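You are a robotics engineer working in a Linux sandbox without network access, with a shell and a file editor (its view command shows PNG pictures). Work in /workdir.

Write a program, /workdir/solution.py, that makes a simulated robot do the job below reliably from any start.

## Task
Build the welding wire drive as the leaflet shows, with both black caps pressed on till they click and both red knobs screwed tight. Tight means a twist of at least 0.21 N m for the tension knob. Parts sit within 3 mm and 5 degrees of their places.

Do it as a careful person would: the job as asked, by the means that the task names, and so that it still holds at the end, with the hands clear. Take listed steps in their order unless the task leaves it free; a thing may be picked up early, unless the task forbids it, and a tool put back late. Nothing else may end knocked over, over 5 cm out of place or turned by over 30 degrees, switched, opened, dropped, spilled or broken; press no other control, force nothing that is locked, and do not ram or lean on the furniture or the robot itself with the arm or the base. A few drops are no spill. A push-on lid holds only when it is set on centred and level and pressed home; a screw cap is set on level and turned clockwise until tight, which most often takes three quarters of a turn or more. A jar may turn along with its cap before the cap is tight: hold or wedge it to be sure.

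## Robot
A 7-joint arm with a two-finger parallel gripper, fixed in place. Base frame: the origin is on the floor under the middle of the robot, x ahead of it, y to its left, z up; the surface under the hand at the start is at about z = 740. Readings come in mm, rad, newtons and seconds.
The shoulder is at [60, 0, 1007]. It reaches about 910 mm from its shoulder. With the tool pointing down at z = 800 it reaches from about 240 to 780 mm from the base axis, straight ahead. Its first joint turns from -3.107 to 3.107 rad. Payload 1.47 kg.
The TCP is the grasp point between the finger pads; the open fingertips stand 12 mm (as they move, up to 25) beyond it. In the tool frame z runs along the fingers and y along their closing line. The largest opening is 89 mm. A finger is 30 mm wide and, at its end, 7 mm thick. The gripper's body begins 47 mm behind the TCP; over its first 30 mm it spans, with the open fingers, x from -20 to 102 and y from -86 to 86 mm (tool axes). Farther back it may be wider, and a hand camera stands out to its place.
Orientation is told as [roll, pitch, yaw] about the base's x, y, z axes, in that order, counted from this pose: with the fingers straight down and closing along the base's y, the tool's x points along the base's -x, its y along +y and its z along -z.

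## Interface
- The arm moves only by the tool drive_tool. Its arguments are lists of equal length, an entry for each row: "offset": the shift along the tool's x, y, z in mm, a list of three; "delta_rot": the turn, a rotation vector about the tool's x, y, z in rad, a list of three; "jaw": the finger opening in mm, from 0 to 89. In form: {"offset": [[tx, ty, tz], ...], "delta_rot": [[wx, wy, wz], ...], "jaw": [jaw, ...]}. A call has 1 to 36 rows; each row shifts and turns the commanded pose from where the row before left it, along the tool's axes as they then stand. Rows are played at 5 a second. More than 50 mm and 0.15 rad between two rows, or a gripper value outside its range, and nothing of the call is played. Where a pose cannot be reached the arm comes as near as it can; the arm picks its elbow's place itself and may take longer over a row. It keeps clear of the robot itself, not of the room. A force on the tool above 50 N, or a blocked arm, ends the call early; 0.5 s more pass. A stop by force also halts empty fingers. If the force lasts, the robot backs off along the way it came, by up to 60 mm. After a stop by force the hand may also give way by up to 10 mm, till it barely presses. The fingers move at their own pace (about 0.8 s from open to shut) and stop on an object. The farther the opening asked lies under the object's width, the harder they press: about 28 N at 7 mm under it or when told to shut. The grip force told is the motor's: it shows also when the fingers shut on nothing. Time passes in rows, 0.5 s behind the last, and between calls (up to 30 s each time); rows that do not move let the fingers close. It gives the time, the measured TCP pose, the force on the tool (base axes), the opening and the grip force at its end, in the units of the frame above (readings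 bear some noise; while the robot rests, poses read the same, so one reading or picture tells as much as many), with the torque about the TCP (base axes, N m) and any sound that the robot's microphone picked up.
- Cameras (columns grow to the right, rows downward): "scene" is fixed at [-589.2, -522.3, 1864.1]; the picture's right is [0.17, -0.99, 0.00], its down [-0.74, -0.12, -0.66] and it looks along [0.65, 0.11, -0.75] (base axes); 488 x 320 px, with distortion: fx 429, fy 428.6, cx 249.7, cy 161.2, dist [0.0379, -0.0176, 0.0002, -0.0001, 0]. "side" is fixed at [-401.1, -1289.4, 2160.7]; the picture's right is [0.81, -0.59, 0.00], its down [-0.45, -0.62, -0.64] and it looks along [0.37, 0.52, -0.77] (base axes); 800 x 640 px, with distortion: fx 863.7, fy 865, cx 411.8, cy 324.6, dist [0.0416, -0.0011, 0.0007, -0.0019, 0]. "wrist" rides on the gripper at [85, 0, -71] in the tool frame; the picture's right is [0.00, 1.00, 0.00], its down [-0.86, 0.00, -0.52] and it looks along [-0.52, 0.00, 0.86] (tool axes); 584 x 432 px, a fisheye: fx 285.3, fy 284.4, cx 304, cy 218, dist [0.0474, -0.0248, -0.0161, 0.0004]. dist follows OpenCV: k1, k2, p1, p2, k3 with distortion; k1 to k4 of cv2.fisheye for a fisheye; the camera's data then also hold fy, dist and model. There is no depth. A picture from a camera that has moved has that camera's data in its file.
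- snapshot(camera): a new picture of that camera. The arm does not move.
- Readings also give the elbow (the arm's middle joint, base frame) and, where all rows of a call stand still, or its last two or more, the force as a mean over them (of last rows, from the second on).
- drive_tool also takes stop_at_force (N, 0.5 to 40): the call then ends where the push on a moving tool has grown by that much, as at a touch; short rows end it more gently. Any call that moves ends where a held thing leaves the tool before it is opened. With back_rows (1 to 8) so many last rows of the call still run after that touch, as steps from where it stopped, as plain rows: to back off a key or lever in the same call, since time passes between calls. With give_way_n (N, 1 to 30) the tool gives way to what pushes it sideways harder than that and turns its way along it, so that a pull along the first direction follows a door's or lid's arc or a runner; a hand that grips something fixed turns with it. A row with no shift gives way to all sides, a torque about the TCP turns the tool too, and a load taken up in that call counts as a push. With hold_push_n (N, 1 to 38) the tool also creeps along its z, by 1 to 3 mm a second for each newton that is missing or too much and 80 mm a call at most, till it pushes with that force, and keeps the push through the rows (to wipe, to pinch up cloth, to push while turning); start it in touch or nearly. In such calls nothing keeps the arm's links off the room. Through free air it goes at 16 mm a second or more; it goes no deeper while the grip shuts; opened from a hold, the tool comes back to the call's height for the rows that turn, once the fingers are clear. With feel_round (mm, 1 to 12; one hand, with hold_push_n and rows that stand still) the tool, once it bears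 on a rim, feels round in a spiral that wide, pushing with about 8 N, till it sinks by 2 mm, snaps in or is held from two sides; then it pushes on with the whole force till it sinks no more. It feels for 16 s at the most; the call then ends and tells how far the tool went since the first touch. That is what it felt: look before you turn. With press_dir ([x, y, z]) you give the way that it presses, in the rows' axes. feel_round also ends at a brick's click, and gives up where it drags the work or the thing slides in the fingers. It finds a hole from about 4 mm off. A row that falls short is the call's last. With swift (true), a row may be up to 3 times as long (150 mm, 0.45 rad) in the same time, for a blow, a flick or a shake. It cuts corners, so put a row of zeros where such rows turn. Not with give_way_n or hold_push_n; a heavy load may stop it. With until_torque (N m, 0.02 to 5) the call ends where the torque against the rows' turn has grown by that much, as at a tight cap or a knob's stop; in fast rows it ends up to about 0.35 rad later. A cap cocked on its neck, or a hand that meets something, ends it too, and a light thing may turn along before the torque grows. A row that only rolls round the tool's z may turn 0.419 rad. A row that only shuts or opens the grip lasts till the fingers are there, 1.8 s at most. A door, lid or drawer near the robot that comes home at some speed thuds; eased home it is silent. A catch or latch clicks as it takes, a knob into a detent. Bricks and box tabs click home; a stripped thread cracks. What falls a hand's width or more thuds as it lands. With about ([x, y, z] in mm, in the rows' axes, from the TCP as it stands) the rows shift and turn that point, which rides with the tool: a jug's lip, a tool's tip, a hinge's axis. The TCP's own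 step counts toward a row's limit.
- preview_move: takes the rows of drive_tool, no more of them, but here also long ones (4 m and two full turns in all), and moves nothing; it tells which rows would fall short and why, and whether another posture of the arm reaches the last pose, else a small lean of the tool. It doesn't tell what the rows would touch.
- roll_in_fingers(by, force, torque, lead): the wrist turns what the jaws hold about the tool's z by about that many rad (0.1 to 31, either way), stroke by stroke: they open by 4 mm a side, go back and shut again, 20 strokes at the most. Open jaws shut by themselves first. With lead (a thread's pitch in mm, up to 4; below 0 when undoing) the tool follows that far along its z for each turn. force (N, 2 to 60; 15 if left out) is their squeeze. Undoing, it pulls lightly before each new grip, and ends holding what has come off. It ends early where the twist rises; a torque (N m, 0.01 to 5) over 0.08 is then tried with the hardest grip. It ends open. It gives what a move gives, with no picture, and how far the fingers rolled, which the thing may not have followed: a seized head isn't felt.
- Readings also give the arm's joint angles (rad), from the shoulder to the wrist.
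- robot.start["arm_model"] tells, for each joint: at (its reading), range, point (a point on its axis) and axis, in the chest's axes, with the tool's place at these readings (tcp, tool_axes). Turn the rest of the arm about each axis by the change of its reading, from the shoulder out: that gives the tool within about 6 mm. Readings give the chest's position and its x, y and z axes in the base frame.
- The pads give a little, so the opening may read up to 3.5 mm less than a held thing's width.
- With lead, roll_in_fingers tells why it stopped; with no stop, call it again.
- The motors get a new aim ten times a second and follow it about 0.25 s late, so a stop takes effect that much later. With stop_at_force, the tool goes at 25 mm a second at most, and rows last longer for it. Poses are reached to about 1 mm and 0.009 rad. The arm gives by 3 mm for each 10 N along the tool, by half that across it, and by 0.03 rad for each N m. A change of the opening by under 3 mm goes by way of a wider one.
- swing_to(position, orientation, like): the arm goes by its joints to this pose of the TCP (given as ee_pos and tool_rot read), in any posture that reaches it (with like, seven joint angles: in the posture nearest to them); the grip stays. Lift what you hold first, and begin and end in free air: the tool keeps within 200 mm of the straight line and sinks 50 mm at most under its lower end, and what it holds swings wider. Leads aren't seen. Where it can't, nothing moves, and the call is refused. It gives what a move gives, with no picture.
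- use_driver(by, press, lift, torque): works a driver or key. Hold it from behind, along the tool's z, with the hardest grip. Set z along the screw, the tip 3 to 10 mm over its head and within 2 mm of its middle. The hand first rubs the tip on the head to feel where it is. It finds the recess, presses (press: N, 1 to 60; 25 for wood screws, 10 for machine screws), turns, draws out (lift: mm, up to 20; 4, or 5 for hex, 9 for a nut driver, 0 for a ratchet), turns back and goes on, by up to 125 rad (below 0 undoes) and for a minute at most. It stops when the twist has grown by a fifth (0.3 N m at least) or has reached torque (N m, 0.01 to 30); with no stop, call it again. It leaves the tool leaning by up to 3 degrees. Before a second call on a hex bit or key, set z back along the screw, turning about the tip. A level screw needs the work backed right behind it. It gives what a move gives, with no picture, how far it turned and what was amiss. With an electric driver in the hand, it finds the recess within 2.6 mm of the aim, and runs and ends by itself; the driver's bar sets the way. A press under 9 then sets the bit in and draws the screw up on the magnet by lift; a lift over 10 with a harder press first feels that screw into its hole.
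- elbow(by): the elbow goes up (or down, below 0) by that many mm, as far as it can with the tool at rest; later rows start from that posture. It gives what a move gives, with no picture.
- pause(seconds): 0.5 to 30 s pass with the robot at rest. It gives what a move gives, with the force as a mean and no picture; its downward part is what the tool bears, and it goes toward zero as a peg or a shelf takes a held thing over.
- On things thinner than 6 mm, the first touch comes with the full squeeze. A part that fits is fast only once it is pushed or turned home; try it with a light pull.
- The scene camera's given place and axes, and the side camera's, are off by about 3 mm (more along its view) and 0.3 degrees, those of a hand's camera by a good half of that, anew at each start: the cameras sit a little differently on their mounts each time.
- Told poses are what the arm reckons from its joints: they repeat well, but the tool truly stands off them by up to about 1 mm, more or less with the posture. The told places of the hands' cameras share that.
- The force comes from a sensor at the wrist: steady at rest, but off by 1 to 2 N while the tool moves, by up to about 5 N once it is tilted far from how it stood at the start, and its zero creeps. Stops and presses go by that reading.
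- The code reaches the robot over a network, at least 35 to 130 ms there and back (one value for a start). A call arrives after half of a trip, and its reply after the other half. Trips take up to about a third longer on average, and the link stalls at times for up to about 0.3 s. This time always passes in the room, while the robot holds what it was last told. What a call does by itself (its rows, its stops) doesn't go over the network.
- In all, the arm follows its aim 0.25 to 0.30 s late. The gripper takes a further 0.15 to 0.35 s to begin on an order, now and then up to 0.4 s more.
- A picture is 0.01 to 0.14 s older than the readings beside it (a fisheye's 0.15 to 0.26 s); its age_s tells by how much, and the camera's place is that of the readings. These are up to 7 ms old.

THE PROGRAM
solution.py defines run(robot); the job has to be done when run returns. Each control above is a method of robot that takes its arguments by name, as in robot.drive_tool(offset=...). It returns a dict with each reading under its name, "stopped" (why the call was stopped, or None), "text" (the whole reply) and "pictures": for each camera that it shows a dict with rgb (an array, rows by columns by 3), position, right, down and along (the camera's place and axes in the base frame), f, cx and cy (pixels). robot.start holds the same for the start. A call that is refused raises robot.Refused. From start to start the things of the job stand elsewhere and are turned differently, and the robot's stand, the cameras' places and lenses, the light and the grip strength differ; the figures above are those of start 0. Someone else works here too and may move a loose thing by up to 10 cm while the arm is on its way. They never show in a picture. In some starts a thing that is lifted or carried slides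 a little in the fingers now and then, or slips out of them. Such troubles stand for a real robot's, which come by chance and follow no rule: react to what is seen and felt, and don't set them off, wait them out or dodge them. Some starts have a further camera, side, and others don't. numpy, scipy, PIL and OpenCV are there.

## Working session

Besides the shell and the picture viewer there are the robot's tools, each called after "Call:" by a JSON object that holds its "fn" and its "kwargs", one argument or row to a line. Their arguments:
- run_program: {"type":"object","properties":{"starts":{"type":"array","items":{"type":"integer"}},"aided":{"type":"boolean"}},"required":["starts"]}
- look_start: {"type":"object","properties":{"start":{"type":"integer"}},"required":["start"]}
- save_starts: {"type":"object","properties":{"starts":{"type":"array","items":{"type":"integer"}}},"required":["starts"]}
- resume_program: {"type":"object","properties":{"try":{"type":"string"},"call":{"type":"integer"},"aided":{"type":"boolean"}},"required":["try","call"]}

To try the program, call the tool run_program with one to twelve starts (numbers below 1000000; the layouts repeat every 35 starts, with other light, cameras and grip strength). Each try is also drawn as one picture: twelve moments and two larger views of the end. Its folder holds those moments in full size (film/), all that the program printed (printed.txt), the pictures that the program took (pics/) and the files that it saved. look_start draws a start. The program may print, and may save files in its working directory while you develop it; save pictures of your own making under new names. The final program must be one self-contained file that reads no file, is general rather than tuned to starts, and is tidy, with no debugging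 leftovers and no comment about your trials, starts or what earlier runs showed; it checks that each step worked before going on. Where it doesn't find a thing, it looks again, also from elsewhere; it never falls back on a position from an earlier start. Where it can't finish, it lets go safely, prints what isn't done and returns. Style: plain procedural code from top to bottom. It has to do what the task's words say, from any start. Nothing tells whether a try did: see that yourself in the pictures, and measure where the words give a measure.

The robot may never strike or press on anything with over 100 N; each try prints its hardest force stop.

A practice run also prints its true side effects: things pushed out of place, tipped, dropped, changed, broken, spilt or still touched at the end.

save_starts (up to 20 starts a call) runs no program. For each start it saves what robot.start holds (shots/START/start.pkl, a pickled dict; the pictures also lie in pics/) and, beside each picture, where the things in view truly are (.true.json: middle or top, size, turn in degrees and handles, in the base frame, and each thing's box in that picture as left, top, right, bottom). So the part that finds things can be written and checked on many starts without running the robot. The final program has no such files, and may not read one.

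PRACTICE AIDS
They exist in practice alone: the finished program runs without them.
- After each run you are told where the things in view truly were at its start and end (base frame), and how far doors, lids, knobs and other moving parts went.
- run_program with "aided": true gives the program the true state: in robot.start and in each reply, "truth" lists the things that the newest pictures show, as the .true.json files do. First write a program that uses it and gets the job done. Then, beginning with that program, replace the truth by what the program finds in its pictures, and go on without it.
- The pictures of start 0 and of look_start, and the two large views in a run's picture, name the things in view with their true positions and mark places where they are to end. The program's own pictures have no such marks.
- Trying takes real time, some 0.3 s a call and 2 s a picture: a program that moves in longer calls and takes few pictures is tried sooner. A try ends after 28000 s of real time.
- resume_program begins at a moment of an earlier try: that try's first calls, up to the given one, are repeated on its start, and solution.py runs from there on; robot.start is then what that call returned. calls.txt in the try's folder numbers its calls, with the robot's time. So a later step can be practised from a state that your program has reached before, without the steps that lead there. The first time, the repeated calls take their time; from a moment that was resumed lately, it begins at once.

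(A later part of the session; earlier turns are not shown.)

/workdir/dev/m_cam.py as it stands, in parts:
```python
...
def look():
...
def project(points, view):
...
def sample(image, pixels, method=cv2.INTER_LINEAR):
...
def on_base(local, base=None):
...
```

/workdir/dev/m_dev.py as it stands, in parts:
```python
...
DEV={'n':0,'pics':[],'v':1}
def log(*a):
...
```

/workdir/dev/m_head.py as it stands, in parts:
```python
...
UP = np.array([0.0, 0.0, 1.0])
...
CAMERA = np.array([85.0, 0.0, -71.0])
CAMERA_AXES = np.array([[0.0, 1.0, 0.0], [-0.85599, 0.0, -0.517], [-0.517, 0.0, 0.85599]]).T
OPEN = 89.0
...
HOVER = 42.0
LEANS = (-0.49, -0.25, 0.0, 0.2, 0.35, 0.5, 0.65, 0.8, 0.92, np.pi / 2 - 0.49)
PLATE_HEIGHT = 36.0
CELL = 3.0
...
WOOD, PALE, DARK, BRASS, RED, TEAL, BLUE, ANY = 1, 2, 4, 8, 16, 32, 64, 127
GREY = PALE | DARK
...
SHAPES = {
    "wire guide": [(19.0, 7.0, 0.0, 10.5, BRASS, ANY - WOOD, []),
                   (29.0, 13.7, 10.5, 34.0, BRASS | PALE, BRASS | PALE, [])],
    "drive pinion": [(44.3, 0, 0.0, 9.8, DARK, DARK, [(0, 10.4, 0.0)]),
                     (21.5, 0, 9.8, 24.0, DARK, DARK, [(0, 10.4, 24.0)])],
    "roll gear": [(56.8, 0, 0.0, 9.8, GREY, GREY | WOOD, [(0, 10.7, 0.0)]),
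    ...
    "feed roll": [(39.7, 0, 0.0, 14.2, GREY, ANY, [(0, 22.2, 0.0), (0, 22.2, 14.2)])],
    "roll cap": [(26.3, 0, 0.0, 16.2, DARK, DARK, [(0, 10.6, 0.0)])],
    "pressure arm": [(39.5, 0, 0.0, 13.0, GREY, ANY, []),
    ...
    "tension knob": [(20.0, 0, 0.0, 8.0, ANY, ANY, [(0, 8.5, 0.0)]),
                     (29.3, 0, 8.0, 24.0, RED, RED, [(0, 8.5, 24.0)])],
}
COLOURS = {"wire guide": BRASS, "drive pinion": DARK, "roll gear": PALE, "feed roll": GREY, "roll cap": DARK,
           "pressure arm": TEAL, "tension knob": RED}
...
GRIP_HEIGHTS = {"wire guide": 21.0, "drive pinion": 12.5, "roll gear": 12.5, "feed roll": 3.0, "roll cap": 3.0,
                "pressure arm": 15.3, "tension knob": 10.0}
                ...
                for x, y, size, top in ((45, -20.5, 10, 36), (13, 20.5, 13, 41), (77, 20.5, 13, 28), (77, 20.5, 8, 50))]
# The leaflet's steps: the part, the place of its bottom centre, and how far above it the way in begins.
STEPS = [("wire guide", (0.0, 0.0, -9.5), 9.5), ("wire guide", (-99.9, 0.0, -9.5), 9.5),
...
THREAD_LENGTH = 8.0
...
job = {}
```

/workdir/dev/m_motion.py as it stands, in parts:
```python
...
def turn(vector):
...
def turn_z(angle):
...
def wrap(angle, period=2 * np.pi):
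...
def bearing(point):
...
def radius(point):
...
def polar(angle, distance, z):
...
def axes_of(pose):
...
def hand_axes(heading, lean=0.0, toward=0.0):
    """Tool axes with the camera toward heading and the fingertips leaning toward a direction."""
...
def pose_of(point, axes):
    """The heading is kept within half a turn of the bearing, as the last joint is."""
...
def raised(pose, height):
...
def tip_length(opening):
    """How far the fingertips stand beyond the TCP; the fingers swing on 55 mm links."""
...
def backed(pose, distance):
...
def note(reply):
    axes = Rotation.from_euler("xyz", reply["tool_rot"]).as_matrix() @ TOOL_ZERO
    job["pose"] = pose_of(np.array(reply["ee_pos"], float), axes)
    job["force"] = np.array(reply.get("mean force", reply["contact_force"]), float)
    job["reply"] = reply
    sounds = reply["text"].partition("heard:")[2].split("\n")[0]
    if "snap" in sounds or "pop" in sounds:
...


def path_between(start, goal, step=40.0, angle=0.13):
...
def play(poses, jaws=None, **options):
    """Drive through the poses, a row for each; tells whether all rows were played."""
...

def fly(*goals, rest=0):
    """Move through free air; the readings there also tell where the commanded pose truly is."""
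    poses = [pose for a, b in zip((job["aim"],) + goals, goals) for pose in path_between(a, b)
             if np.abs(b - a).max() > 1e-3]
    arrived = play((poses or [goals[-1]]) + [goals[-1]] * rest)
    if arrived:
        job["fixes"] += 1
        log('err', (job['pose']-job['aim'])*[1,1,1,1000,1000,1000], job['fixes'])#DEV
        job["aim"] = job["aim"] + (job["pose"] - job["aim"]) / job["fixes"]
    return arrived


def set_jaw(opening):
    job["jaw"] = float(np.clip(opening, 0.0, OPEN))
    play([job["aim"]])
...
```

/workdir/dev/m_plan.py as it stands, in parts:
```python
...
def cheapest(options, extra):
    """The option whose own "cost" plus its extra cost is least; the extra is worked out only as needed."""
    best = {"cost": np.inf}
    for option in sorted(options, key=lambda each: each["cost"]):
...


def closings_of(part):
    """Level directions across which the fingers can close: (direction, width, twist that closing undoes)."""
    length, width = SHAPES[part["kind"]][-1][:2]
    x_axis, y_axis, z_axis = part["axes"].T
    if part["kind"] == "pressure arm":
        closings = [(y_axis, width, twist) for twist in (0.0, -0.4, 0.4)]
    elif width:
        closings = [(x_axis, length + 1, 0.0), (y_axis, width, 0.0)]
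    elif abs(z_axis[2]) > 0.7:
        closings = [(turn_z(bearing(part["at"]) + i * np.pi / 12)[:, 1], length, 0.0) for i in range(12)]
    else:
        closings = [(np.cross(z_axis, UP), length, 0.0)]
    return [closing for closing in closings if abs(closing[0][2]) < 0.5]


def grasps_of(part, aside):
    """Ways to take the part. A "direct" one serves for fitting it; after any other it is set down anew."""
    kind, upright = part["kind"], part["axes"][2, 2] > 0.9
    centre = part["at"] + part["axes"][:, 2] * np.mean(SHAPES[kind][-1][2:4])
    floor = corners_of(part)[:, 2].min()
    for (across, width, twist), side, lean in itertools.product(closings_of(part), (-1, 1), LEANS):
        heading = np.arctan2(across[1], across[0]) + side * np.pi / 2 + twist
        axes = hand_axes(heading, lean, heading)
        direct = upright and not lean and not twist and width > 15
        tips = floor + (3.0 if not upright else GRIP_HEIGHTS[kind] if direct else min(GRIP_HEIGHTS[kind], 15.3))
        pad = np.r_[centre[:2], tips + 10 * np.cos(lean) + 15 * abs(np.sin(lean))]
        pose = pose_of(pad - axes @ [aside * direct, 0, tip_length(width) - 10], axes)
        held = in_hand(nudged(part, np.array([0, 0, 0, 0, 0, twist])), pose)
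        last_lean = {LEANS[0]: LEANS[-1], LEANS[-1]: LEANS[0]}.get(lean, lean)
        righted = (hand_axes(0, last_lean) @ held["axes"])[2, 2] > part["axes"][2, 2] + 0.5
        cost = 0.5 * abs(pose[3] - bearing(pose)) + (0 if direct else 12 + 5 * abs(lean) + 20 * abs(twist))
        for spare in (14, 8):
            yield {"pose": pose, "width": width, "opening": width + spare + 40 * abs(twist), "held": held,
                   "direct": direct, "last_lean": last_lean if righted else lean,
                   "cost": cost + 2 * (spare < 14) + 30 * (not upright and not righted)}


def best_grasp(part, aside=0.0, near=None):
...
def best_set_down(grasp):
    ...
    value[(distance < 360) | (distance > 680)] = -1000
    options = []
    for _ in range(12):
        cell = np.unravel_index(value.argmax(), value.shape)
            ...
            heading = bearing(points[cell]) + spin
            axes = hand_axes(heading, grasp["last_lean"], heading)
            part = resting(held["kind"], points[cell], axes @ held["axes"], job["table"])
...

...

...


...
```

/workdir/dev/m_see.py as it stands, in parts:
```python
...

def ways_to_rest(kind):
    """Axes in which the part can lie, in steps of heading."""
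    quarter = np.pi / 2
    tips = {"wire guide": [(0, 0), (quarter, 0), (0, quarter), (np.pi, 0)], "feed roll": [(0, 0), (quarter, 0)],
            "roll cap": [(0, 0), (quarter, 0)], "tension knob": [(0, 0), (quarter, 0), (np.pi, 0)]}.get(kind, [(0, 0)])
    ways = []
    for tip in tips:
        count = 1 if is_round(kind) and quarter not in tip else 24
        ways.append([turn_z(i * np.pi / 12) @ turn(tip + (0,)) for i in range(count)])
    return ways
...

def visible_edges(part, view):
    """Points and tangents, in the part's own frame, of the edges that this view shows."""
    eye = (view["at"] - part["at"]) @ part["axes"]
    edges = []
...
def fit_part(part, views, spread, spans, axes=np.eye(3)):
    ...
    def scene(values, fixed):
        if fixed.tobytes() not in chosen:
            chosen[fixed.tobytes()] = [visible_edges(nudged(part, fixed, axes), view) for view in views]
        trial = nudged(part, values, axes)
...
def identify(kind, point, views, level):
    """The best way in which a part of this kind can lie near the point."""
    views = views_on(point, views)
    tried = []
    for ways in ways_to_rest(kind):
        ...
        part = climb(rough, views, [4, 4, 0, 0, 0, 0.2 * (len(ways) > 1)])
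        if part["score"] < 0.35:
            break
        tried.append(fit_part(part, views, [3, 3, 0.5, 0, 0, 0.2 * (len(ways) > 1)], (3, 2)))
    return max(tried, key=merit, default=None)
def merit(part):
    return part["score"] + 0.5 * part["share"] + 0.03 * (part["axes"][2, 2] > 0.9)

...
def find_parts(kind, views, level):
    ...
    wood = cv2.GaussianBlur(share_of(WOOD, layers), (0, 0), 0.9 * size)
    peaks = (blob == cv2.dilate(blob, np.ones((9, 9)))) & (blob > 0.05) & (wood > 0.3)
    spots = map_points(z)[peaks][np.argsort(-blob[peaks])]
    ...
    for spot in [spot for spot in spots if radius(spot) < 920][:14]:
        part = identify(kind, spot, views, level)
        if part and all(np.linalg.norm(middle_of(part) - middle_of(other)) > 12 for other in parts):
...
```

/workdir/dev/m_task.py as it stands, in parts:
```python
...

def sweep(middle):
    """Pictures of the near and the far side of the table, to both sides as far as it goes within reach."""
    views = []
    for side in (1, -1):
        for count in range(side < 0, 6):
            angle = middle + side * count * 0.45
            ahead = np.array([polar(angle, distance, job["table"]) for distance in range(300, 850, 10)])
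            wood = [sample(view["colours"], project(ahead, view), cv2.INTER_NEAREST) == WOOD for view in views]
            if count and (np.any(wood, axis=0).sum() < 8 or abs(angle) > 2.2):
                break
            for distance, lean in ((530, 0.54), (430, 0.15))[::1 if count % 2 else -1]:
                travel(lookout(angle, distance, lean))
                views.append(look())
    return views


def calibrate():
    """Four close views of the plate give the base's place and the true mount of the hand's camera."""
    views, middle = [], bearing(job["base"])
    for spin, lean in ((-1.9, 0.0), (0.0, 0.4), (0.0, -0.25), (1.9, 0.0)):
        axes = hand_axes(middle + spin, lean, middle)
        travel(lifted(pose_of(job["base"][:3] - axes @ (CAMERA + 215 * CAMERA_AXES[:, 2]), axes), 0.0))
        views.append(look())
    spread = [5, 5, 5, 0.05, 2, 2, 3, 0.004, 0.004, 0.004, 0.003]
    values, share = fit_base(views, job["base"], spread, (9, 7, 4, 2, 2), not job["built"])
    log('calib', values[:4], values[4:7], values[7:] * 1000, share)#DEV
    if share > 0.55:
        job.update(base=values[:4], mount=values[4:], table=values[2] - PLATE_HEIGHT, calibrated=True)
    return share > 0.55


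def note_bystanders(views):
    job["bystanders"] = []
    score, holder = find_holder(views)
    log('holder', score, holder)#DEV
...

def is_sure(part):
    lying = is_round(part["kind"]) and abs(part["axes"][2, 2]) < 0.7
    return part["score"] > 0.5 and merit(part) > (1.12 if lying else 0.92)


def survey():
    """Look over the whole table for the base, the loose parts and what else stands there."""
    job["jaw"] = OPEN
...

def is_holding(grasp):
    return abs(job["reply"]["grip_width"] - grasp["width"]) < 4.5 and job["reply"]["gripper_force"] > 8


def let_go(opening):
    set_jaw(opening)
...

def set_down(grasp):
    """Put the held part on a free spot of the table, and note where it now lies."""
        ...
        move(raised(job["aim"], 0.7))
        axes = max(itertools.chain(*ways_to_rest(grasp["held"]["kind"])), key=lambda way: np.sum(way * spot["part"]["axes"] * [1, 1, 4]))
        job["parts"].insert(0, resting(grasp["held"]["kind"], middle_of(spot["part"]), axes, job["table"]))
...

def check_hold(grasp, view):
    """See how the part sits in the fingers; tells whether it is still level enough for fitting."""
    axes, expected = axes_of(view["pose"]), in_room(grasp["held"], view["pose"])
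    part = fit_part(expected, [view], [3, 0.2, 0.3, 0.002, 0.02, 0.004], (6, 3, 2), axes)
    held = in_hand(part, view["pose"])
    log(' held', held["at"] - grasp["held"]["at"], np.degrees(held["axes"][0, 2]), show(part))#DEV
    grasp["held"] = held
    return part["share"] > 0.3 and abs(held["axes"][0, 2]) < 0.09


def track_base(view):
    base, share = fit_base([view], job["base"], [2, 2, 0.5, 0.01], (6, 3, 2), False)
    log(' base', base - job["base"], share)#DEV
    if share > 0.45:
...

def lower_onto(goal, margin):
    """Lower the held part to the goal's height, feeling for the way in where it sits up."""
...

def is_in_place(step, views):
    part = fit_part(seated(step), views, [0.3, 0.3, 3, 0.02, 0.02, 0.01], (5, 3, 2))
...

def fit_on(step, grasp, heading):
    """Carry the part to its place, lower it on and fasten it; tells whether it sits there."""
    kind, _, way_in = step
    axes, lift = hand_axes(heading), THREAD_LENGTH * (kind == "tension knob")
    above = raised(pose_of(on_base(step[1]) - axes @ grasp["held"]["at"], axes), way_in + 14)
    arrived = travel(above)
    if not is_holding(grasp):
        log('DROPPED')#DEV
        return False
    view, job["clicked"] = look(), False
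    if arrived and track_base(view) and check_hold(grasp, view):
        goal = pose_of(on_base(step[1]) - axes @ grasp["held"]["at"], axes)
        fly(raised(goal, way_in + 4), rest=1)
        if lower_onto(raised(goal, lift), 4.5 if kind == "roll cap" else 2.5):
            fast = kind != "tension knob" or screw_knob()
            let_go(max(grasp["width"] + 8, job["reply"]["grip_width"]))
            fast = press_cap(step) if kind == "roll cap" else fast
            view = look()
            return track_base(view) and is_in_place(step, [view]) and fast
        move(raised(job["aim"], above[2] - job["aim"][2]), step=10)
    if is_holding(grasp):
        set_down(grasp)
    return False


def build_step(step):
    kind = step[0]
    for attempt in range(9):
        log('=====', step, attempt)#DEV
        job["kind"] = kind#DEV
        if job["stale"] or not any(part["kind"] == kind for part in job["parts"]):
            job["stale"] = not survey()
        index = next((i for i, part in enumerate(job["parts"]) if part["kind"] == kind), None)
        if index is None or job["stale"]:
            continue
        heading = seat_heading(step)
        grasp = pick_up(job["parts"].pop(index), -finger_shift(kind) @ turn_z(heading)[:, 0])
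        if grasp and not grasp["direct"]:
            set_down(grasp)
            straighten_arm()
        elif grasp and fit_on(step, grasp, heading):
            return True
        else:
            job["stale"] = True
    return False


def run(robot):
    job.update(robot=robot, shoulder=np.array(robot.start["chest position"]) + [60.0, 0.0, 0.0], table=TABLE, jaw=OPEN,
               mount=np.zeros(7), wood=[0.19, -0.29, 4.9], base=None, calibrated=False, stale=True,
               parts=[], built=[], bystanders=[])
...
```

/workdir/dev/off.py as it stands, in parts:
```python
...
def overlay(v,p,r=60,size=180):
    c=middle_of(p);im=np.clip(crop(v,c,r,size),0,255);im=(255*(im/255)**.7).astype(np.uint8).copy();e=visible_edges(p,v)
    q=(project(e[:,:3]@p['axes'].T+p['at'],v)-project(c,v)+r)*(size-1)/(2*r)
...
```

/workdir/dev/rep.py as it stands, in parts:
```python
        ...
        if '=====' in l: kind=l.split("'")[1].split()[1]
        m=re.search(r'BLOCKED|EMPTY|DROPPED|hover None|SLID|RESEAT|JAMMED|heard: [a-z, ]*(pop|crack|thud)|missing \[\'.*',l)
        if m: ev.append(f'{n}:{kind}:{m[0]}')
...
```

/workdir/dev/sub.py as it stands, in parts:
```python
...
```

```bash
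cd /workdir; grep -E "=====|grasp|hover|found wire|leaflet|holder" runs/012_start3/log.txt | sed -n '1,20p' | cut -c1-150
cat > dev/a.py <<'E'
exec(open('dev/off.py').read());exec(open('dev/m_task.py').read())
def show(p): return p['kind'],p['score'],p['share']
ims=[]
L=load(12,3);h=[l for l in L if l['tag']=='pick_up'];vs=[V(l,h[0]['mount']) for l in L if l['tag']=='sweep' and l['n']<h[0]['n']];job.update(base=h[0]['base'],built=[])
note_bystanders(vs);note_parts([without_base(v) for v in vs]);O=obstacles()
for v in (views_on(np.array([577,567,750]),vs)[0],V([l for l in h if l['n']==78][0])):
    im=v['rgb'].astype(np.uint8).copy()
    for a,A,sh in O[:-1]: wire(im,v,a,A,sh)
    a,A,sh=O[-1];P=project(np.array([[x,-88,0] for x in np.linspace(-218,218,40)])@A.T+a,v);cv2.polylines(im,[P.astype(np.int32)],False,(0,255,0))
    ims.append(im[:330])
sheet(ims,2)
E
python3 dev/a.py
```

```text
[2] ===== ('wire guide', (0.0, 0.0, -9.5), 9.5) 0
[22] holder 0.9 [404.28 447.21 756.     5.52]
[22] leaflet 0.96 [690.36 347.8  740.     5.38]
[30]  found wire guide [292.5 311.5 755.7] up [ 0. -0.  1.] sc 0.83 sh 0.87 TRUE [0.5 0.5 1.3] tilt 0
[30]  found wire guide [576.9 566.7 755.8] up [ 0. -0.  1.] sc 0.85 sh 0.78 TRUE [0.1 0.3 1.2] tilt 0
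[30] grasp [296.65 308.67 784.45  -0.6    0.     0.  ] 0.76 44.0 True 0.0
[32]  hover wire guide [292.5 311.8 755.5] up [-0.  0.  1.] sc 0.94 sh 0.79 TRUE [0.5 0.2 1.5] tilt 0
[44] ===== ('wire guide', (-99.9, 0.0, -9.5), 9.5) 0
[44] grasp [571.74 557.21 782.29   1.07   0.7   -0.38] 217.95 21.7 False 0.8
[44] ===== ('wire guide', (-99.9, 0.0, -9.5), 9.5) 1
[60] holder 0.9 [406.37 449.37 755.18   5.52]
[60] leaflet 0.96 [695.09 351.5  739.18   5.38]
[60]  found wire guide [578.2 567.5 756.3] up [ 0. -0.  1.] sc 0.83 sh 0.70 TRUE [-1.2 -0.5  0.7] tilt 0
[60] grasp [571.32 556.11 779.6    1.03   0.93  -0.56] 200.49 21.7 False 1.08
[60] ===== ('wire guide', (-99.9, 0.0, -9.5), 9.5) 2
[76] holder 0.9 [406.37 449.37 755.18   5.52]
[76] leaflet 0.97 [695.09 351.5  739.18   5.38]
[76]  found wire guide [577.6 567.3 756.1] up [0. 0. 1.] sc 0.82 sh 0.70 TRUE [-0.6 -0.3  0.9] tilt 0
[76] grasp [570.81 555.84 779.42   1.03   0.93  -0.55] 199.24 21.7 False 1.08
[78]  hover None
```

View /workdir/v/a.png

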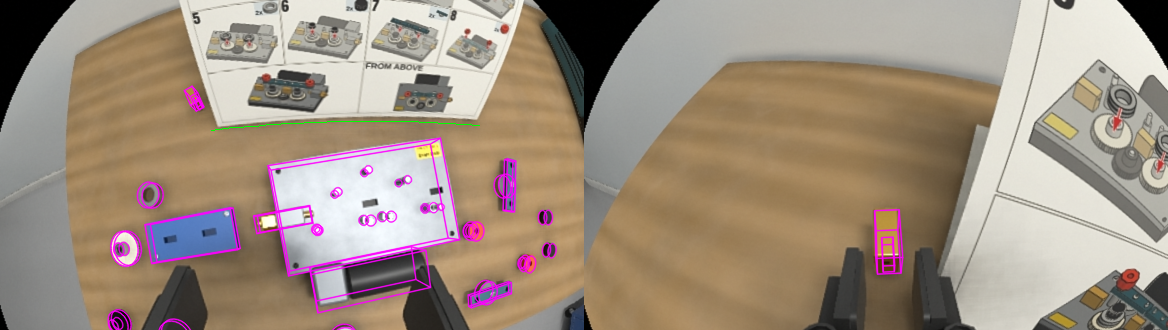

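```bash
cd /workdir && cat > dev/sc.py <<'E'
import re,sys,glob,numpy as np
np.set_printoptions(precision=2,suppress=True,linewidth=200)
R={}
for r in sys.argv[1:]:
  for f in glob.glob(f'/workdir/runs/{int(r):03d}_*/log.txt'):
    for l in open(f):
        m=re.search(r'\]  (found|hover|held|placed) .*?(\w+ \w+) \[[^]]*\] up.*sc (\S+) sh (\S+)',l)
        if m: R.setdefault(m[2],{}).setdefault(m[1],[]).append((float(m[3]),float(m[4]),float(m[3])+.5*float(m[4])))
for k in R: print(k[-6:],*[f'{w} {np.min(v,0)}' for w,v in R[k].items()])
E
python3 dev/sc.py 11 12; grep -h -E "^   \. 9[3-6] " runs/012_start51/log.txt | sed -E 's/ T \[[^]]*\]//; s/ q \[[^]]*\]//' | cut -c1-200; grep -h " placed " runs/012_*/log.txt | python3 -c "
import sys,re,numpy as np
np.set_printoptions(precision=1,suppress=True)
R={}
for l in sys.stdin:
    m=re.search(r'placed \[(.*?)\] (\S+) (\w+ \w+)',l);R.setdefault(m[3],[]).append([float(x) for x in m[1].split()+[m[2]]])
for k in R: print(k,np.min(R[k],0),np.max(R[k],0))
"
```

```text
d roll found [0.53 0.75 0.96] hover [0.37 0.31 0.53] held [0.43 0.55 0.73] placed [0.3  0.58 0.6 ]
l gear found [0.92 0.56 1.22] hover [0.95 0.59 1.25] held [0.15 0.36 0.36] placed [0.55 0.59 0.84]
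n knob found [0.61 0.57 0.96] hover [0.79 0.34 1.04] held [0.68 0.35 0.89] placed [0.93 0.51 1.19]
re arm found [0.75 0.55 1.02] hover [0.9  0.79 1.29] held [0.58 0.32 0.74] placed [0.75 0.73 1.17]
 guide found [0.67 0.63 0.99] hover [0.86 0.45 1.12] held [0.81 0.49 1.09] placed [0.78 0.49 1.04]
pinion found [0.63 0.57 0.95] hover [0.92 0.47 1.17] held [0.55 0.31 0.71] placed [0.55 0.57 0.88]
ll cap found [0.65 0.58 0.99] hover [0.86 0.58 1.15] held [0.67 0.37 0.91] placed [0.48 0.67 0.86]
   . 93 139.8 pick_up<build_step [400.4, 588.6, 776.1] F [0.1, -0.2, 0.1] w 34.8 0.1
   . 94 141.3 set_jaw<pick_up<build_step [400.5, 588.6, 776.2] F [0.3, -0.3, 0.1] w 21.2 27.8
   . 95 142.3 fly<pick_up<build_step [400.1, 589.0, 818.1] F [0.2, -0.1, -0.5] w 9.6 0.0
   . 96 143.9 set_jaw<let_go<pick_up [400.1, 589.0, 818.1] F [0.1, 0.0, -0.3] w 35.7 0.1
wire guide [-0.2 -0.2 -0.7  0.1] [0.3 0.2 1.  1.1]
drive pinion [-0.1 -0.3 -0.9  0.4] [0.2 0.3 0.1 1.5]
roll gear [-0.2 -0.3 -0.3  0.1] [0.4 0.4 1.2 1.3]
feed roll [-0.2 -0.4 -1.4  0.4] [0.2 0.3 0.8 1.7]
roll cap [-0.1 -0.3 -1.9  0.1] [ 0.2  0.2 -0.1  0.9]
pressure arm [-0.3 -0.2 -1.7  0.1] [0.3 0.2 0.5 1. ]
tension knob [-0.1 -0.3 -1.   0.2] [0.2 0.2 0.  1.1]
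```

```bash
cd /workdir && cat > dev/weak.py <<'E'
exec(open('/workdir/dev/off.py').read());import re
C=[]
for r in sys.argv[1:]:
  for f in glob.glob(f'/workdir/runs/{int(r):03d}_*/log.txt'):
    for l in open(f):
        m=re.search(r'\[(\d+)\]  (found|hover) (\w+ \w+) \[([^]]*)\] up.*sc (\S+) sh (\S+)(.*)',l)
        if m: C.append((float(m[5])+.5*float(m[6])-.08*(m[2]=='hover'),f,m))
C.sort(key=lambda c:c[0]);ims=[]
for _,f,m in C[:9]:
    print(f.split('/')[-2],m[0][:140]);L=pickle.load(open(f[:-3]+'pkl','rb'));c=np.array(m[4].split(),float);n=int(m[1])
    vs=[V(l) for l in L if l['n']==n] if m[2]=='hover' else views_on(c,[V(l,L[-1]['mount']) for l in L if l['tag']=='sweep' and n-36<l['n']<=n])
    v=vs[0];r=285*45/np.linalg.norm(v['at']-c);w=vs[-1]
    ims+=[crop(v,c,r),crop(v,c,r,im=PAL[v['colours']].astype(np.float32)),crop(w,c,r),crop(w,c,r,im=PAL[w['colours']].astype(np.float32))]
sheet(ims,12)
E
python3 dev/weak.py 11 12
```

```text
012_start31 [109]  hover feed roll [ 16.  644.3 759.8] up [0. 1. 0.] sc 0.37 sh 0.31 TRUE [ 16.  -40.3 -12.8] tilt 0
012_start3 [126]  found drive pinion [195.1 483.4 751.1] up [-0.  0.  1.] sc 0.66 sh 0.57 TRUE [ 0.9 -0.4  0.9] tilt 0
011_start33 [26]  found feed roll [403.1 240.8 745.3] up [-0.  0.  1.] sc 0.53 sh 0.85 TRUE [-1.1  1.2  1.7] tilt 0
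012_start31 [30]  found tension knob [563.1 158.3 752.4] up [0. 0. 1.] sc 0.62 sh 0.67 TRUE [-0.1  0.7 -0.4] tilt 0
012_start3 [110]  found drive pinion [194.8 483.3 751. ] up [0. 0. 1.] sc 0.65 sh 0.61 TRUE [ 1.2 -0.3  1. ] tilt 0
012_start29 [241]  hover tension knob [ 202.9 -802.   751.4] up [-0. -0.  1.] sc 0.79 sh 0.49 TRUE [ 0.1 -0.   0.6] tilt 0
011_start33 [121]  hover feed roll [403.7 241.4 745.6] up [-0. -0.  1.] sc 0.59 sh 0.90 TRUE [-1.7  0.6  1.4] tilt 0
012_start31 [125]  found tension knob [511.8 197.9 752.4] up [-0.  0.  1.] sc 0.61 sh 0.72 TRUE [ 0.2  0.1 -0.4] tilt 0
012_start26 [26]  found roll cap [731.8 -47.1 748.7] up [ 0. -0.  1.] sc 0.70 sh 0.58 TRUE [ 0.2 -1.9 -0.7] tilt 0
```

View /workdir/v/a.png

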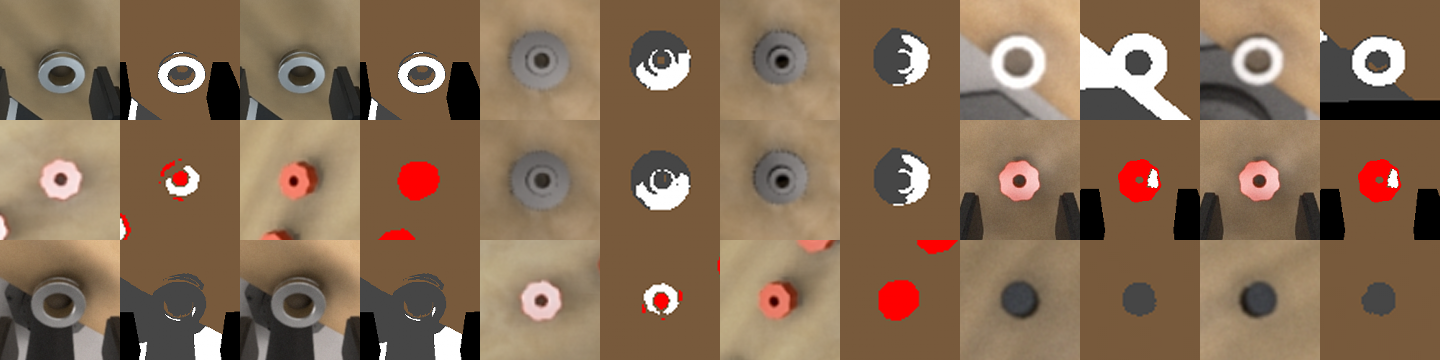

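```bash
cd /workdir && python3 - <<'E'
exec(open('dev/sub.py').read())
sub('head','(44.3, 0, 0.0, 9.8, DARK, DARK','(44.3, 0, 0.0, 9.8, GREY, DARK')
sub('head','9.8, 24.0, DARK, DARK','9.8, 24.0, GREY, DARK')
sub('head','16.2, DARK, DARK','16.2, GREY, DARK')
sub('head','24.0, RED, RED','24.0, RED | PALE, RED')
sub('head','''LEANS = (-0.49, -0.25, 0.0, 0.2, 0.35, 0.5, 0.65, 0.8, 0.92, np.pi / 2 - 0.49)''','''LEANS = (-0.49, -0.25, 0.0, 0.2, 0.35, 0.5, 0.65, 0.8, 0.92, 1.08)''')
redef('motion','fly','''
def fly(*goals, rest=0):
    """Move through free air; the readings there also tell where the commanded pose truly is."""
    poses = [pose for a, b in zip((job["aim"],) + goals, goals) for pose in path_between(a, b)
             if np.abs(b - a).max() > 1e-3]
    arrived = play((poses or [goals[-1]]) + [goals[-1]] * rest)
    if arrived and np.linalg.norm(job["pose"][:3] - job["aim"][:3]) > 1.3:
        arrived = play([job["aim"]] * 2)
    if arrived:
        job["fixes"] += 1
        log('err', (job['pose']-job['aim'])*[1,1,1,1000,1000,1000], job['fixes'])#DEV
        job["aim"] = job["aim"] + (job["pose"] - job["aim"]) / job["fixes"]
    return arrived
''')
sub('motion','''    job["pose"] = pose_of(np.array(reply["ee_pos"], float), axes)
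''','''    job["pose"] = pose_of(np.array(reply["ee_pos"], float), axes)
    if "aim" in job:
        job["pose"][3] = job["aim"][3] + wrap(job["pose"][3] - job["aim"][3])
''') if 0 else None
redef('see','ways_to_rest','''
def ways_to_rest(kind):
    """Axes in which the part can lie: for each face, a list in steps of heading."""
    quarter = np.pi / 2
    tips = {"wire guide": [(0, 0), (quarter, 0), (0, quarter), (np.pi, 0)], "feed roll": [(0, 0), (quarter, 0)],
            "pressure arm": [(0, 0), (np.pi, 0)]}.get(kind, [(0, 0), (quarter, 0), (np.pi, 0)])
    return [[turn_z(i * np.pi / 12) @ turn(tip + (0,)) for i in range(1 if is_round(kind) and quarter not in tip else 24)]
            for tip in tips]
''')
sub('see','''    views = views_on(point, views)
    tried''','''    tried''')
sub('see','''        if part["score"] < 0.35:
            break
''','''        if part["score"] < 0.3 and not tried:
            break
''')
sub('see','identify(kind, spot, views, level)','identify(kind, spot, views_on(spot, views), level)')
sub('see','(wood > 0.3)','(wood > 0.22)')
sub('see','0.03 * (part','0.06 * (part')
sub('see','''def visible_edges(part, view):
    """Points and tangents, in the part's own frame, of the edges that this view shows."""
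    eye = (view["at"] - part["at"]) @ part["axes"]''','''def visible_edges(part, viewpoint):
    """Points and tangents, in the part's own frame, of the edges that show from a viewpoint."""
    eye = (viewpoint - part["at"]) @ part["axes"]''')
sub('see','visible_edges(nudged(part, fixed, axes), view)','visible_edges(nudged(part, fixed, axes), view["at"])')
s=open('dev/m_see.py').read()
s+='''def find_stray(kind, point, views, prisms):
    """A part that has come to rest anyhow near the point, as on the base or against something.

    Cells of the room that lie on an edge in all views vote for each place and turn of the part.
    """
    lines = [point[0] + CELL * np.arange(-60, 61), point[1] + CELL * np.arange(-60, 61), job["table"] + CELL * np.arange(-16, 56)]
    cells = np.stack(np.meshgrid(*lines, indexing="ij"), axis=-1).reshape(len(lines[0]), -1, 3)
    on_edge, in_colour = [], []
    for view in views:
        smooth = cv2.GaussianBlur(np.sqrt(view["rgb"] + 8.0), (0, 0), 0.8)
        slope = np.linalg.norm(np.dstack(np.gradient(smooth, axis=(0, 1))), axis=2)
        pixels = project(cells, view)
        on_edge.append(sample(np.where(view["free"] > 0, np.minimum(cv2.dilate(slope, None), 0.8), 0.3), pixels))
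        in_colour.append(sample(cv2.blur((view["colours"] & COLOURS[kind] > 0).astype(np.float32), (15, 15)), pixels))
    cells = cells.reshape(-1, 3).astype(np.float32)
    room = np.min([prism_distance((cells - at) @ axes, *shape) for at, axes, shape in prisms], axis=0)
    room = np.minimum(room, cells[:, 2] - job["table"])
    votes = np.sort(on_edge, axis=0)[:-1].mean(axis=0).ravel() * (room > 2.5) - (room < -3)
    colour = np.mean(in_colour, axis=0).ravel() * (room > 4)
    colour *= (np.abs(cells - np.r_[point[:2], job["table"]]) < [130, 130, 115]).all(axis=1)
    count = 170 if is_round(kind) else 1700
    places = np.argsort(-colour)[:min(np.count_nonzero(colour > 0.3), 16000000 // count)]
    guesses = []
    for i in range(count if len(places) else 0):
        axes = turn_z(2.4 * i) @ turn([np.arccos(1 - 2 * i / (count - 1)), 0, 0]) @ turn_z(1.3 * i)
        part = part_at(kind, -axes[:, 2] * height_of(kind) / 2, axes)
        edges = visible_edges(part, np.array([1.0, 1.0, 300.0]))[:, :3] @ axes.T + part["at"]
        shifts = np.round(edges[::len(edges) // 40 + 1] / CELL).astype(int) @ [len(lines[1]) * len(lines[2]), len(lines[2]), 1]
        score = sum(votes[places + shift] for shift in shifts) / len(shifts) + 0.1 * colour[places]
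        guesses.append(dict(part_at(kind, part["at"] + cells[places[score.argmax()]], axes), score=score.max()))
    guesses = sorted(guesses, key=lambda part: part["score"], reverse=True)[:200]
    guesses = sorted(guesses, key=lambda part: part["score"] + 0.5 * likeness(part, views), reverse=True)[:20]
    fitted = [fit_part(part, views, [5, 5, 5, 0.3, 0.3, 0.3], (5, 3, 2, 2)) for part in guesses]
    fitted = [part for part in fitted if clearance(corners_of(part) + 3 * UP, prisms) > -4 and part["share"] > 0.4]
    return max(fitted, key=lambda part: part["share"] + part["score"], default=None)


'''
open('dev/m_see.py','w').write(s)

redef('plan','closings_of','''
def closings_of(part):
    """Where the fingers can close on the part: (centre, level direction, width, twist that closing undoes)."""
    x_axis, y_axis, z_axis = part["axes"].T
    upright, closings = z_axis[2] > 0.98, []
    prisms = SHAPES[part["kind"]]
    length, width, bottom, top = (prisms[-1] if upright else max(prisms, key=lambda shape: shape[1] or shape[0]))[:4]
    if width:
        closings += [(y_axis, width, twist) for twist in ((0.0, -0.4, 0.4, -0.8, 0.8) if upright else (0.0,))]
        closings += [(x_axis, length + 1, twist) for twist in ((0.0, -0.4, 0.4) if upright else (0.0,))]
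    elif abs(z_axis[2]) > 0.9:
        closings += [(turn_z(bearing(part["at"]) + i * np.pi / 12)[:, 1], length, 0.0) for i in range(12)]
    else:
        closings += [(np.cross(z_axis, UP), length, 0.0), (z_axis, top - bottom, 0.0)]
    if part["kind"] == "pressure arm" and not upright:
        closings, top = [(y_axis, length, 0.0), (z_axis, 26.0, 0.0)], height_of(part["kind"])
    centre = part["at"] + z_axis * (bottom + top) / 2
    return [(centre,) + closing for closing in closings if abs(closing[0][2]) < 0.72 and closing[1] < 70]


def righting_of(held, lean):
    """How the hand, heading along x, has to lean to set the held part down as near to upright as it can."""
    x, y, z = held["axes"][:, 2]
    needed = np.arctan2(x, -z)
    if held["kind"] == "feed roll":
        needed = wrap(needed - 0.3, np.pi) + 0.3
    leans = [wrap(needed + quarters * np.pi / 2) for quarters in (0, 1, -1, 2)] if abs(y) < 0.7 else [lean]
    lean = min(leans, key=lambda each: max(abs(each - np.clip(each, LEANS[0], LEANS[-1])), 0.1))
    axes = hand_axes(0.0, np.clip(lean, LEANS[0], LEANS[-1]))
    _, y, z = axes @ held["axes"][:, 2]
    return turn([np.clip(np.arctan2(y, abs(z)), -0.55, 0.55) * np.sign(z + 0.7), 0.0, 0.0]) @ axes
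''')
redef('plan','grasps_of','''
def grasps_of(part, aside):
    """Ways to take the part. A "direct" one serves for fitting it; after any other it is set down anew."""
    kind, upright = part["kind"], part["axes"][2, 2] > 0.98
    floor, top = np.sort(corners_of(part)[:, 2])[[0, -1]]
    for (centre, across, width, twist), side, lean in itertools.product(closings_of(part), (-1, 1), LEANS):
        heading = np.arctan2(across[1], across[0]) + side * np.pi / 2 + twist
        axes = hand_axes(heading, lean, heading)
        direct = upright and not lean and not twist and width > 15
        lowest = floor + (GRIP_HEIGHTS[kind] if direct or kind != "wire guide" else 10.0) if upright else max(floor + 3, centre[2] - 14)
        for tips in np.arange(lowest, max(top - 5, lowest + 1), 5.0)[:3]:
            pad = np.r_[centre[:2], tips + 10 * np.cos(lean) + 15 * abs(np.sin(lean))]
            pose = pose_of(pad - axes @ [aside * direct, 0, tip_length(width) - 10], axes)
            held = in_hand(nudged(part, np.array([0, 0, 0, 0, 0, twist])), pose)
            righting = righting_of(held, lean)
            gain = (righting @ held["axes"])[2, 2] - part["axes"][2, 2]
            cost = 0.5 * abs(pose[3] - bearing(pose)) + 0.8 * (tips - lowest) + 20 * abs(across[2])
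            cost += 0 if direct else 12 + 5 * abs(lean) + 20 * abs(twist) + 30 * (part["axes"][2, 2] < 0.7 and gain < 0.3)
            for spare in (14, 8):
                yield {"pose": pose, "width": width, "opening": width + spare + 45 * abs(twist), "held": held,
                       "direct": direct, "righting": righting, "cost": cost + 2 * (spare < 14)}
''')
sub('plan','''axes = hand_axes(heading, grasp["last_lean"], heading)''','''axes = turn_z(heading) @ grasp["righting"]''')
sub('plan','best = {"cost": np.inf}','best = {"cost": np.inf, "pose": job["pose"]}')
sub('plan','''    options = []
    for _ in range(12):''','''    options, regrasps = [], {}
    for _ in range(12):''') if 0 else None

s=open('dev/m_task.py').read()
redef('task','sweep','''
def sweep(middle):
    """Pictures of the near and the far side of the table, to both sides as far as it goes within reach.

    Each sweep looks from other places than the one before it.
    """
    views, variant = [], job["sweeps"] % 3
    job["sweeps"] += 1
    for side in (1, -1):
        for count in range(side < 0, 6):
            angle = middle + side * count * 0.45 + (0.0, 0.15, -0.15)[variant]
            ahead = np.array([polar(angle, distance, job["table"]) for distance in range(300, 850, 10)])
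            wood = [sample(view["colours"], project(ahead, view), cv2.INTER_NEAREST) == WOOD for view in views]
            if count and (np.any(wood, axis=0).sum() < 8 or abs(angle) > 2.2):
                break
            for distance, lean in ((530 + 35 * variant, 0.54), (430 - 25 * variant, 0.15))[::1 if count % 2 else -1]:
                travel(lookout(angle, distance, lean))
                views.append(look())
    return views


def look_around(point):
    """Four close pictures of a point, from different sides."""
    views, middle = [], bearing(point)
    job["jaw"] = OPEN
    for spin, lean in ((-1.9, 0.0), (0.0, 0.4), (0.0, -0.25), (1.9, 0.0)):
        axes = hand_axes(middle + spin, lean, middle)
        pose = lifted(pose_of(point - axes @ (CAMERA + 215 * CAMERA_AXES[:, 2]), axes), job["table"] + 150)
        while clearance(hand_points(pose, OPEN), obstacles()) < 8 and radius(pose) > 400:
            pose = lifted(pose, pose[2] + 3, radius(pose) - 10)
        travel(pose)
        views.append(look())
    return views
''')
sub('task','''    views, middle = [], bearing(job["base"])
    for spin, lean in ((-1.9, 0.0), (0.0, 0.4), (0.0, -0.25), (1.9, 0.0)):
        axes = hand_axes(middle + spin, lean, middle)
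        travel(lifted(pose_of(job["base"][:3] - axes @ (CAMERA + 215 * CAMERA_AXES[:, 2]), axes), 0.0))
        views.append(look())
''','''    views = look_around(job["base"][:3])
''')
redef('task','is_sure','''
def is_sure(part):
    """Round parts on their side have to match better, since the plugs on the table resemble them."""
    if is_round(part["kind"]) and abs(part["axes"][2, 2]) < 0.7:
        return merit(part) > 1.12
    return merit(part) > 0.98 or (part["score"] > 0.4 and part["share"] > 0.72)
''')
redef('task','is_holding','''
def is_holding(grasp):
    reply = job["reply"]
    return grasp["width"] - 8 < reply["grip_width"] < grasp["opening"] - 2 and reply["gripper_force"] > 6
''')
redef('task','pick_up','''
def look_again(part):
    """The part as a picture from just above it shows it, or None if it is no longer there."""
    view = look()
    if "stray" in part:
        seen = dict(fit_part(part, [view], [1, 1, 0.1, 0.005, 0.005, 0.01], (4, 2)), stray=True)
        return seen if seen["share"] > 0.25 else None
    seen = identify(part["kind"], middle_of(part), [without_base(view)], job["table"])
    return seen if seen and is_sure(seen) else None


def hover_over(part, aside):
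    """Bring the open fingers over the part, looking till they stand right; gives the grasp or None."""
    grasp = best_grasp(part, aside)
    for _ in range(4):
        log('grasp', grasp["pose"], grasp["cost"], grasp.get("opening"), grasp.get("direct"))#DEV
        if grasp["cost"] > 200:
            return None
        job["jaw"], hover = grasp["opening"], backed(grasp["pose"], HOVER)
        near = np.linalg.norm((hover - job["aim"]) * [1, 1, 1, 150, 150, 150]) < 25
        arrived = fly(hover, rest=1) if near else travel(hover)
        part = arrived and look_again(part)
        log(' hover', show(part) if part else None)#DEV
        if not part:
            return None
        grasp = best_grasp(part, aside, grasp["pose"])
        if np.linalg.norm((backed(grasp["pose"], HOVER) - hover) * [1, 1, 1, 60, 150, 150]) < 7:
            return grasp if grasp["cost"] < 200 else None
    return None


def pick_up(grasp):
    """Go down from the hover, grip and lift; tells whether the part came along."""
    job["jaw"], job["last_held_at"] = grasp["opening"], grasp["pose"][:3]
    fly(backed(grasp["pose"], HOVER - 6))
    move(grasp["pose"], rest=1, stop_at_force=6)
    if np.linalg.norm(job["pose"][:3] - grasp["pose"][:3]) > 3:
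        log('BLOCKED')#DEV
        fly(backed(grasp["pose"], HOVER))
        return False
    grasp["held"]["at"] += (grasp["pose"][:3] - job["pose"][:3]) @ axes_of(job["pose"]) * [1, 0, 1]
    set_jaw(grasp["width"] - 12)
    up = raised(backed(job["aim"], HOVER / 2), HOVER / 2)
    if is_holding(grasp) and move(up, stop_at_force=15) and is_holding(grasp):
        return True
    log('EMPTY')#DEV
    let_go(grasp["opening"])
    return False
''')
redef('task','set_down','''
def carry(grasp, goal):
    arrived = travel(goal)
    job["last_held_at"] = job["pose"][:3]
    if not is_holding(grasp): log('DROPPED')#DEV
    return arrived and is_holding(grasp)


def set_down(grasp):
    """Put the held part on a free spot of the table and note it there; tells whether that worked."""
    spot, kind = best_set_down(grasp), grasp["held"]["kind"]
    log('set down', spot["pose"], spot["cost"])#DEV
    if not carry(grasp, raised(spot["pose"], 40)) and is_holding(grasp):
        carry(grasp, raised(spot["pose"], 40))
    if is_holding(grasp):
        move(raised(spot["pose"], -12), step=5, stop_at_force=4)
    held = is_holding(grasp)
    let_go(grasp["opening"] + 4)
    if held:
        axes = max(itertools.chain(*ways_to_rest(kind)), key=lambda way: np.sum(way * spot["part"]["axes"] * [1, 1, 4]))
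        job["parts"].insert(0, resting(kind, middle_of(spot["part"]), axes, job["table"]))
    straighten_arm()
    return held
''')
redef('task','check_hold','''
def check_hold(grasp, view):
    """See whether the part has slid in the fingers; tells whether it is still level enough for fitting."""
    axes, expected = axes_of(view["pose"]), in_room(grasp["held"], view["pose"])
    steady = fit_part(expected, [view], [0.1, 0.1, 0.1, 0.001, 0.004, 0.002], (2, 2), axes)
    guesses = [nudged(expected, np.array([x, 0, 0, 0, tilt, 0]), axes) for x in (-8, -4, 0, 4, 8) for tilt in (-0.2, 0, 0.2)]
    slid = max((fit_part(guess, [view], [3, 0.2, 1, 0.002, 0.1, 0.004], (5, 3, 2), axes) for guess in guesses),
               key=lambda part: part["share"] + part["score"])
    log(' held', (slid["at"] - expected["at"]) @ axes * (slid["share"] > steady["share"] + 0.15), np.degrees((axes.T @ slid["axes"])[0, 2]) * (slid["share"] > steady["share"] + 0.15), show(slid), 'steady %.2f %.2f' % (steady["score"], steady["share"]), (middle_of(slid) - middle_of(expected)).round(1))#DEV
    if slid["share"] > steady["share"] + 0.15:
        grasp["held"] = in_hand(slid, view["pose"])
    return max(slid["share"], steady["share"]) > 0.25 and abs(grasp["held"]["axes"][0, 2]) < 0.09
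''')
redef('task','lower_onto','''
def lower_onto(grasp, goal, margin):
    """Lower the held part to the goal's height, feeling for the way in where it sits up."""
    for attempt in range(7):
        if attempt % 2:
            play([job["aim"]] * 2, hold_push_n=10, feel_round=3)
            lose_aim()
            log(' FELT', job["pose"][:3] - goal[:3])#DEV
        else:
            move(raised(job["aim"], goal[2] - 4 - job["aim"][2]), stop_at_force=5)
            log(' over seat', job["pose"][:3] - goal[:3])#DEV
        if job["pose"][2] - goal[2] < margin or not job["reply"]["stopped"] or not is_holding(grasp):
            break
    return job["pose"][2] - goal[2] < margin and is_holding(grasp)
''')
redef('task','is_in_place','''
def is_at_seat(part, step):
    return np.linalg.norm(part["at"] - seated(step)["at"]) < 3.0 and part["axes"][2, 2] > np.cos(np.radians(5))


def is_in_place(step, views):
    part = fit_part(seated(step), views, [0.3, 0.3, 3, 0.02, 0.02, 0.01], (5, 3, 2))
    log(' placed', part["at"] - seated(step)["at"], np.degrees(np.arccos(part["axes"][2, 2])), show(part))#DEV
    return part["share"] > 0.35 and is_at_seat(part, step)
''')
redef('task','fit_on','''
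def fit_on(step, grasp, heading):
    """Carry the part to its place, lower it on and fasten it; tells whether it sits there."""
    kind, seat = step
    axes = hand_axes(heading)
    above = pose_of(on_base([seat[0], seat[1], 66.0]) - axes @ grasp["held"]["at"], axes)
    view = carry(grasp, above) and look()
    if view and track_base(view) and check_hold(grasp, view):
        goal = pose_of(on_base(seat) + UP * THREAD_LENGTH * (kind == "tension knob") - axes @ grasp["held"]["at"], axes)
        above, job["clicked"] = np.r_[goal[:2], above[2] - 4, goal[3:]], False
        if fly(above) and lower_onto(grasp, goal, 4.5 if kind == "roll cap" else 2.5):
            job["fast"] = kind != "tension knob" or screw_knob()
            let_go(max(grasp["width"] + 8, job["reply"]["grip_width"]))
            job["fast"] = press_cap(step) if kind == "roll cap" else job["fast"]
            view = look()
            return track_base(view) and is_in_place(step, [view])
        log('JAMMED')#DEV
        if not move(raised(job["aim"], above[2] - job["aim"][2]), stop_at_force=20):
            let_go(grasp["width"] + 8)
    if is_holding(grasp):
        set_down(grasp)
    return False


def next_part(kind):
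    """Take a part of this kind off the list of loose ones, looking for it anew where things have changed."""
    wanted = sum(step[0] == kind and step not in job["built"] for step in STEPS)
    for _ in range(3):
        if job["stale"] or not any(part["kind"] == kind for part in job["parts"]):
            job["stale"] = not survey()
        places = [i for i, part in enumerate(job["parts"]) if part["kind"] == kind]
        if job["stale"]:
            continue
        if len(places) < wanted and job["last_held_at"] is not None:
            point = np.r_[job["last_held_at"][:2], job["base"][2] + 15 * (job["sweeps"] % 3)]
            stray = find_stray(kind, point, look_around(point), obstacles())
            log('STRAY', stray and show(stray))#DEV
            if stray:
                return dict(stray, stray=True)
        if places:
            return job["parts"].pop(places[0])
    return None
''')
redef('task','build_step','''
def build_step(step):
    """Bring one part to its place, trying again after mishaps; tells whether it sits there."""
    kind = step[0]
    job["last_held_at"], job["fast"] = None, kind not in ("roll cap", "tension knob")
    for attempt in range(14):
        log('=====', step, attempt)#DEV
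        job["kind"] = kind#DEV
        part = next_part(kind)
        if part is None or (is_at_seat(part, step) and job["fast"]):
            return part is not None
        heading = seat_heading(step)
        grasp = hover_over(part, -finger_shift(kind) @ turn_z(heading)[:, 0])
        if not grasp or not pick_up(grasp):
            job["stale"] = True
        elif not grasp["direct"]:
            job["stale"] = not set_down(grasp)
        elif fit_on(step, grasp, heading):
            return True
        else:
            job["stale"] = True
    return False
''')
s=open('dev/m_head.py').read();a=s.index("# The leaflet's steps");b=s.index('THREAD_LENGTH')
s=s[:a]+'''# The leaflet's steps in their order: the part, and the place of its bottom centre.
STEPS = [("wire guide", (0.0, 0.0, -9.5)), ("wire guide", (-99.9, 0.0, -9.5)), ("drive pinion", (0.0, -42.1, 0.0))]
STEPS += [(kind, (side * x, y, z)) for kind, x, y, z in (
    ("roll gear", 45.0, -20.45, 0.0), ("feed roll", 45.0, -20.45, 10.0), ("roll cap", 45.0, -20.45, 25.0),
    ("pressure arm", 45.0, 20.5, 11.3), ("tension knob", 77.0, 20.5, 35.8)) for side in (-1, 1)]
'''+s[b:]
open('dev/m_head.py','w').write(s)
sub('task','4.5 if kind','5.0 if kind')
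sub('task','stale=True,','stale=True, sweeps=0,')
E
sed -i 's/visible_edges(p,v)/visible_edges(p,v["at"])/' dev/off.py
sed -i "s/SLID|RESEAT/STRAY None|STRAY|LETFALL/" dev/rep.py
cat > dev/plan35.py <<'E'
exec(open('/workdir/dev/off.py').read());exec(open('/workdir/dev/m_task.py').read())
def show(p): return p['kind'],p['score'],p['share']
for a in sys.argv[1:]:
    r,s=map(int,a.split(':'));L=load(r,s);h=[l for l in L if l['tag'] in('pick_up','look_again')];vs=[V(l,h[0]['mount']) for l in L if l['tag']=='sweep' and l['n']<h[0]['n']];job.update(base=h[0]['base'],built=[],table=h[0]['table']);t0=time.time()
    note_bystanders(vs);vs=[without_base(v) for v in vs];note_parts(vs);job["bare"] = share_of(WOOD, chart(vs, job["table"])) > 0.5
    o=[];n=len(job['parts']);mm=min(merit(p) for p in job['parts'])
    for st in STEPS:
        i=next((i for i,p in enumerate(job['parts']) if p['kind']==st[0]),None)
        if i is None: continue
        p=job['parts'].pop(i);g=best_grasp(p)
        if g['cost']>4: o.append('%.0f'%g['cost'])
        if not g['direct']:
            job['pose']=g['pose'];d=best_set_down(g);o[-1]+='(%s up%.0f r%.0f open %.0f lean %.2f spin %.1f>%.2f down %.0f)'%(p['kind'][-5:],p['axes'][2,2],radius(p['at']),g['opening'],np.hypot(*g['pose'][4:]),g['pose'][3]-bearing(g['pose']),np.hypot(*d['pose'][4:]),d['cost'])
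        job['built'].append(st)
    print(s,n,round(mm,2),*o,round(time.time()-t0),'s')
E
python3 dev/plan35.py 12:3 12:13 12:31 12:22 & python3 dev/plan35.py 12:0 12:26 12:29 12:23; wait
```

```text
0 13 1.28 13( knob up1 r740 open 43 lean 0.20 spin 0.0>0.20 down 1) 16 s
26 13 1.05 15(e arm up1 r812 open 34 lean 0.50 spin -0.4>0.50 down 1) 15 s
29 12 1.14 14( roll up1 r792 open 54 lean 0.35 spin -0.0>0.35 down 2) 13(l cap up1 r736 open 40 lean 0.20 spin -0.0>0.20 down 1) 15( knob up1 r816 open 43 lean 0.50 spin 0.0>0.50 down 1) 15 s
23 13 1.2 14(guide up1 r791 open 44 lean 0.35 spin 0.0>0.35 down 2) 16 s
3 13 1.24 166(guide up1 r767 open 40 lean 1.08 spin -0.2>1.08 down 2) 13(l cap up1 r721 open 40 lean 0.20 spin -0.0>0.20 down 2) 17 s
13 13 1.1 16(guide up0 r468 open 28 lean 0.49 spin 2.5>1.08 down 2) 21 s
31 13 1.13 15(inion up1 r822 open 36 lean 0.50 spin 0.0>0.50 down 1) 14(e arm up1 r760 open 34 lean 0.35 spin 0.9>0.35 down 1) 19 s
22 13 1.25 14(e arm up1 r734 open 34 lean 0.35 spin 1.2>0.35 down 1) 13( knob up1 r719 open 43 lean 0.20 spin 0.0>0.20 down 1) 16 s
```

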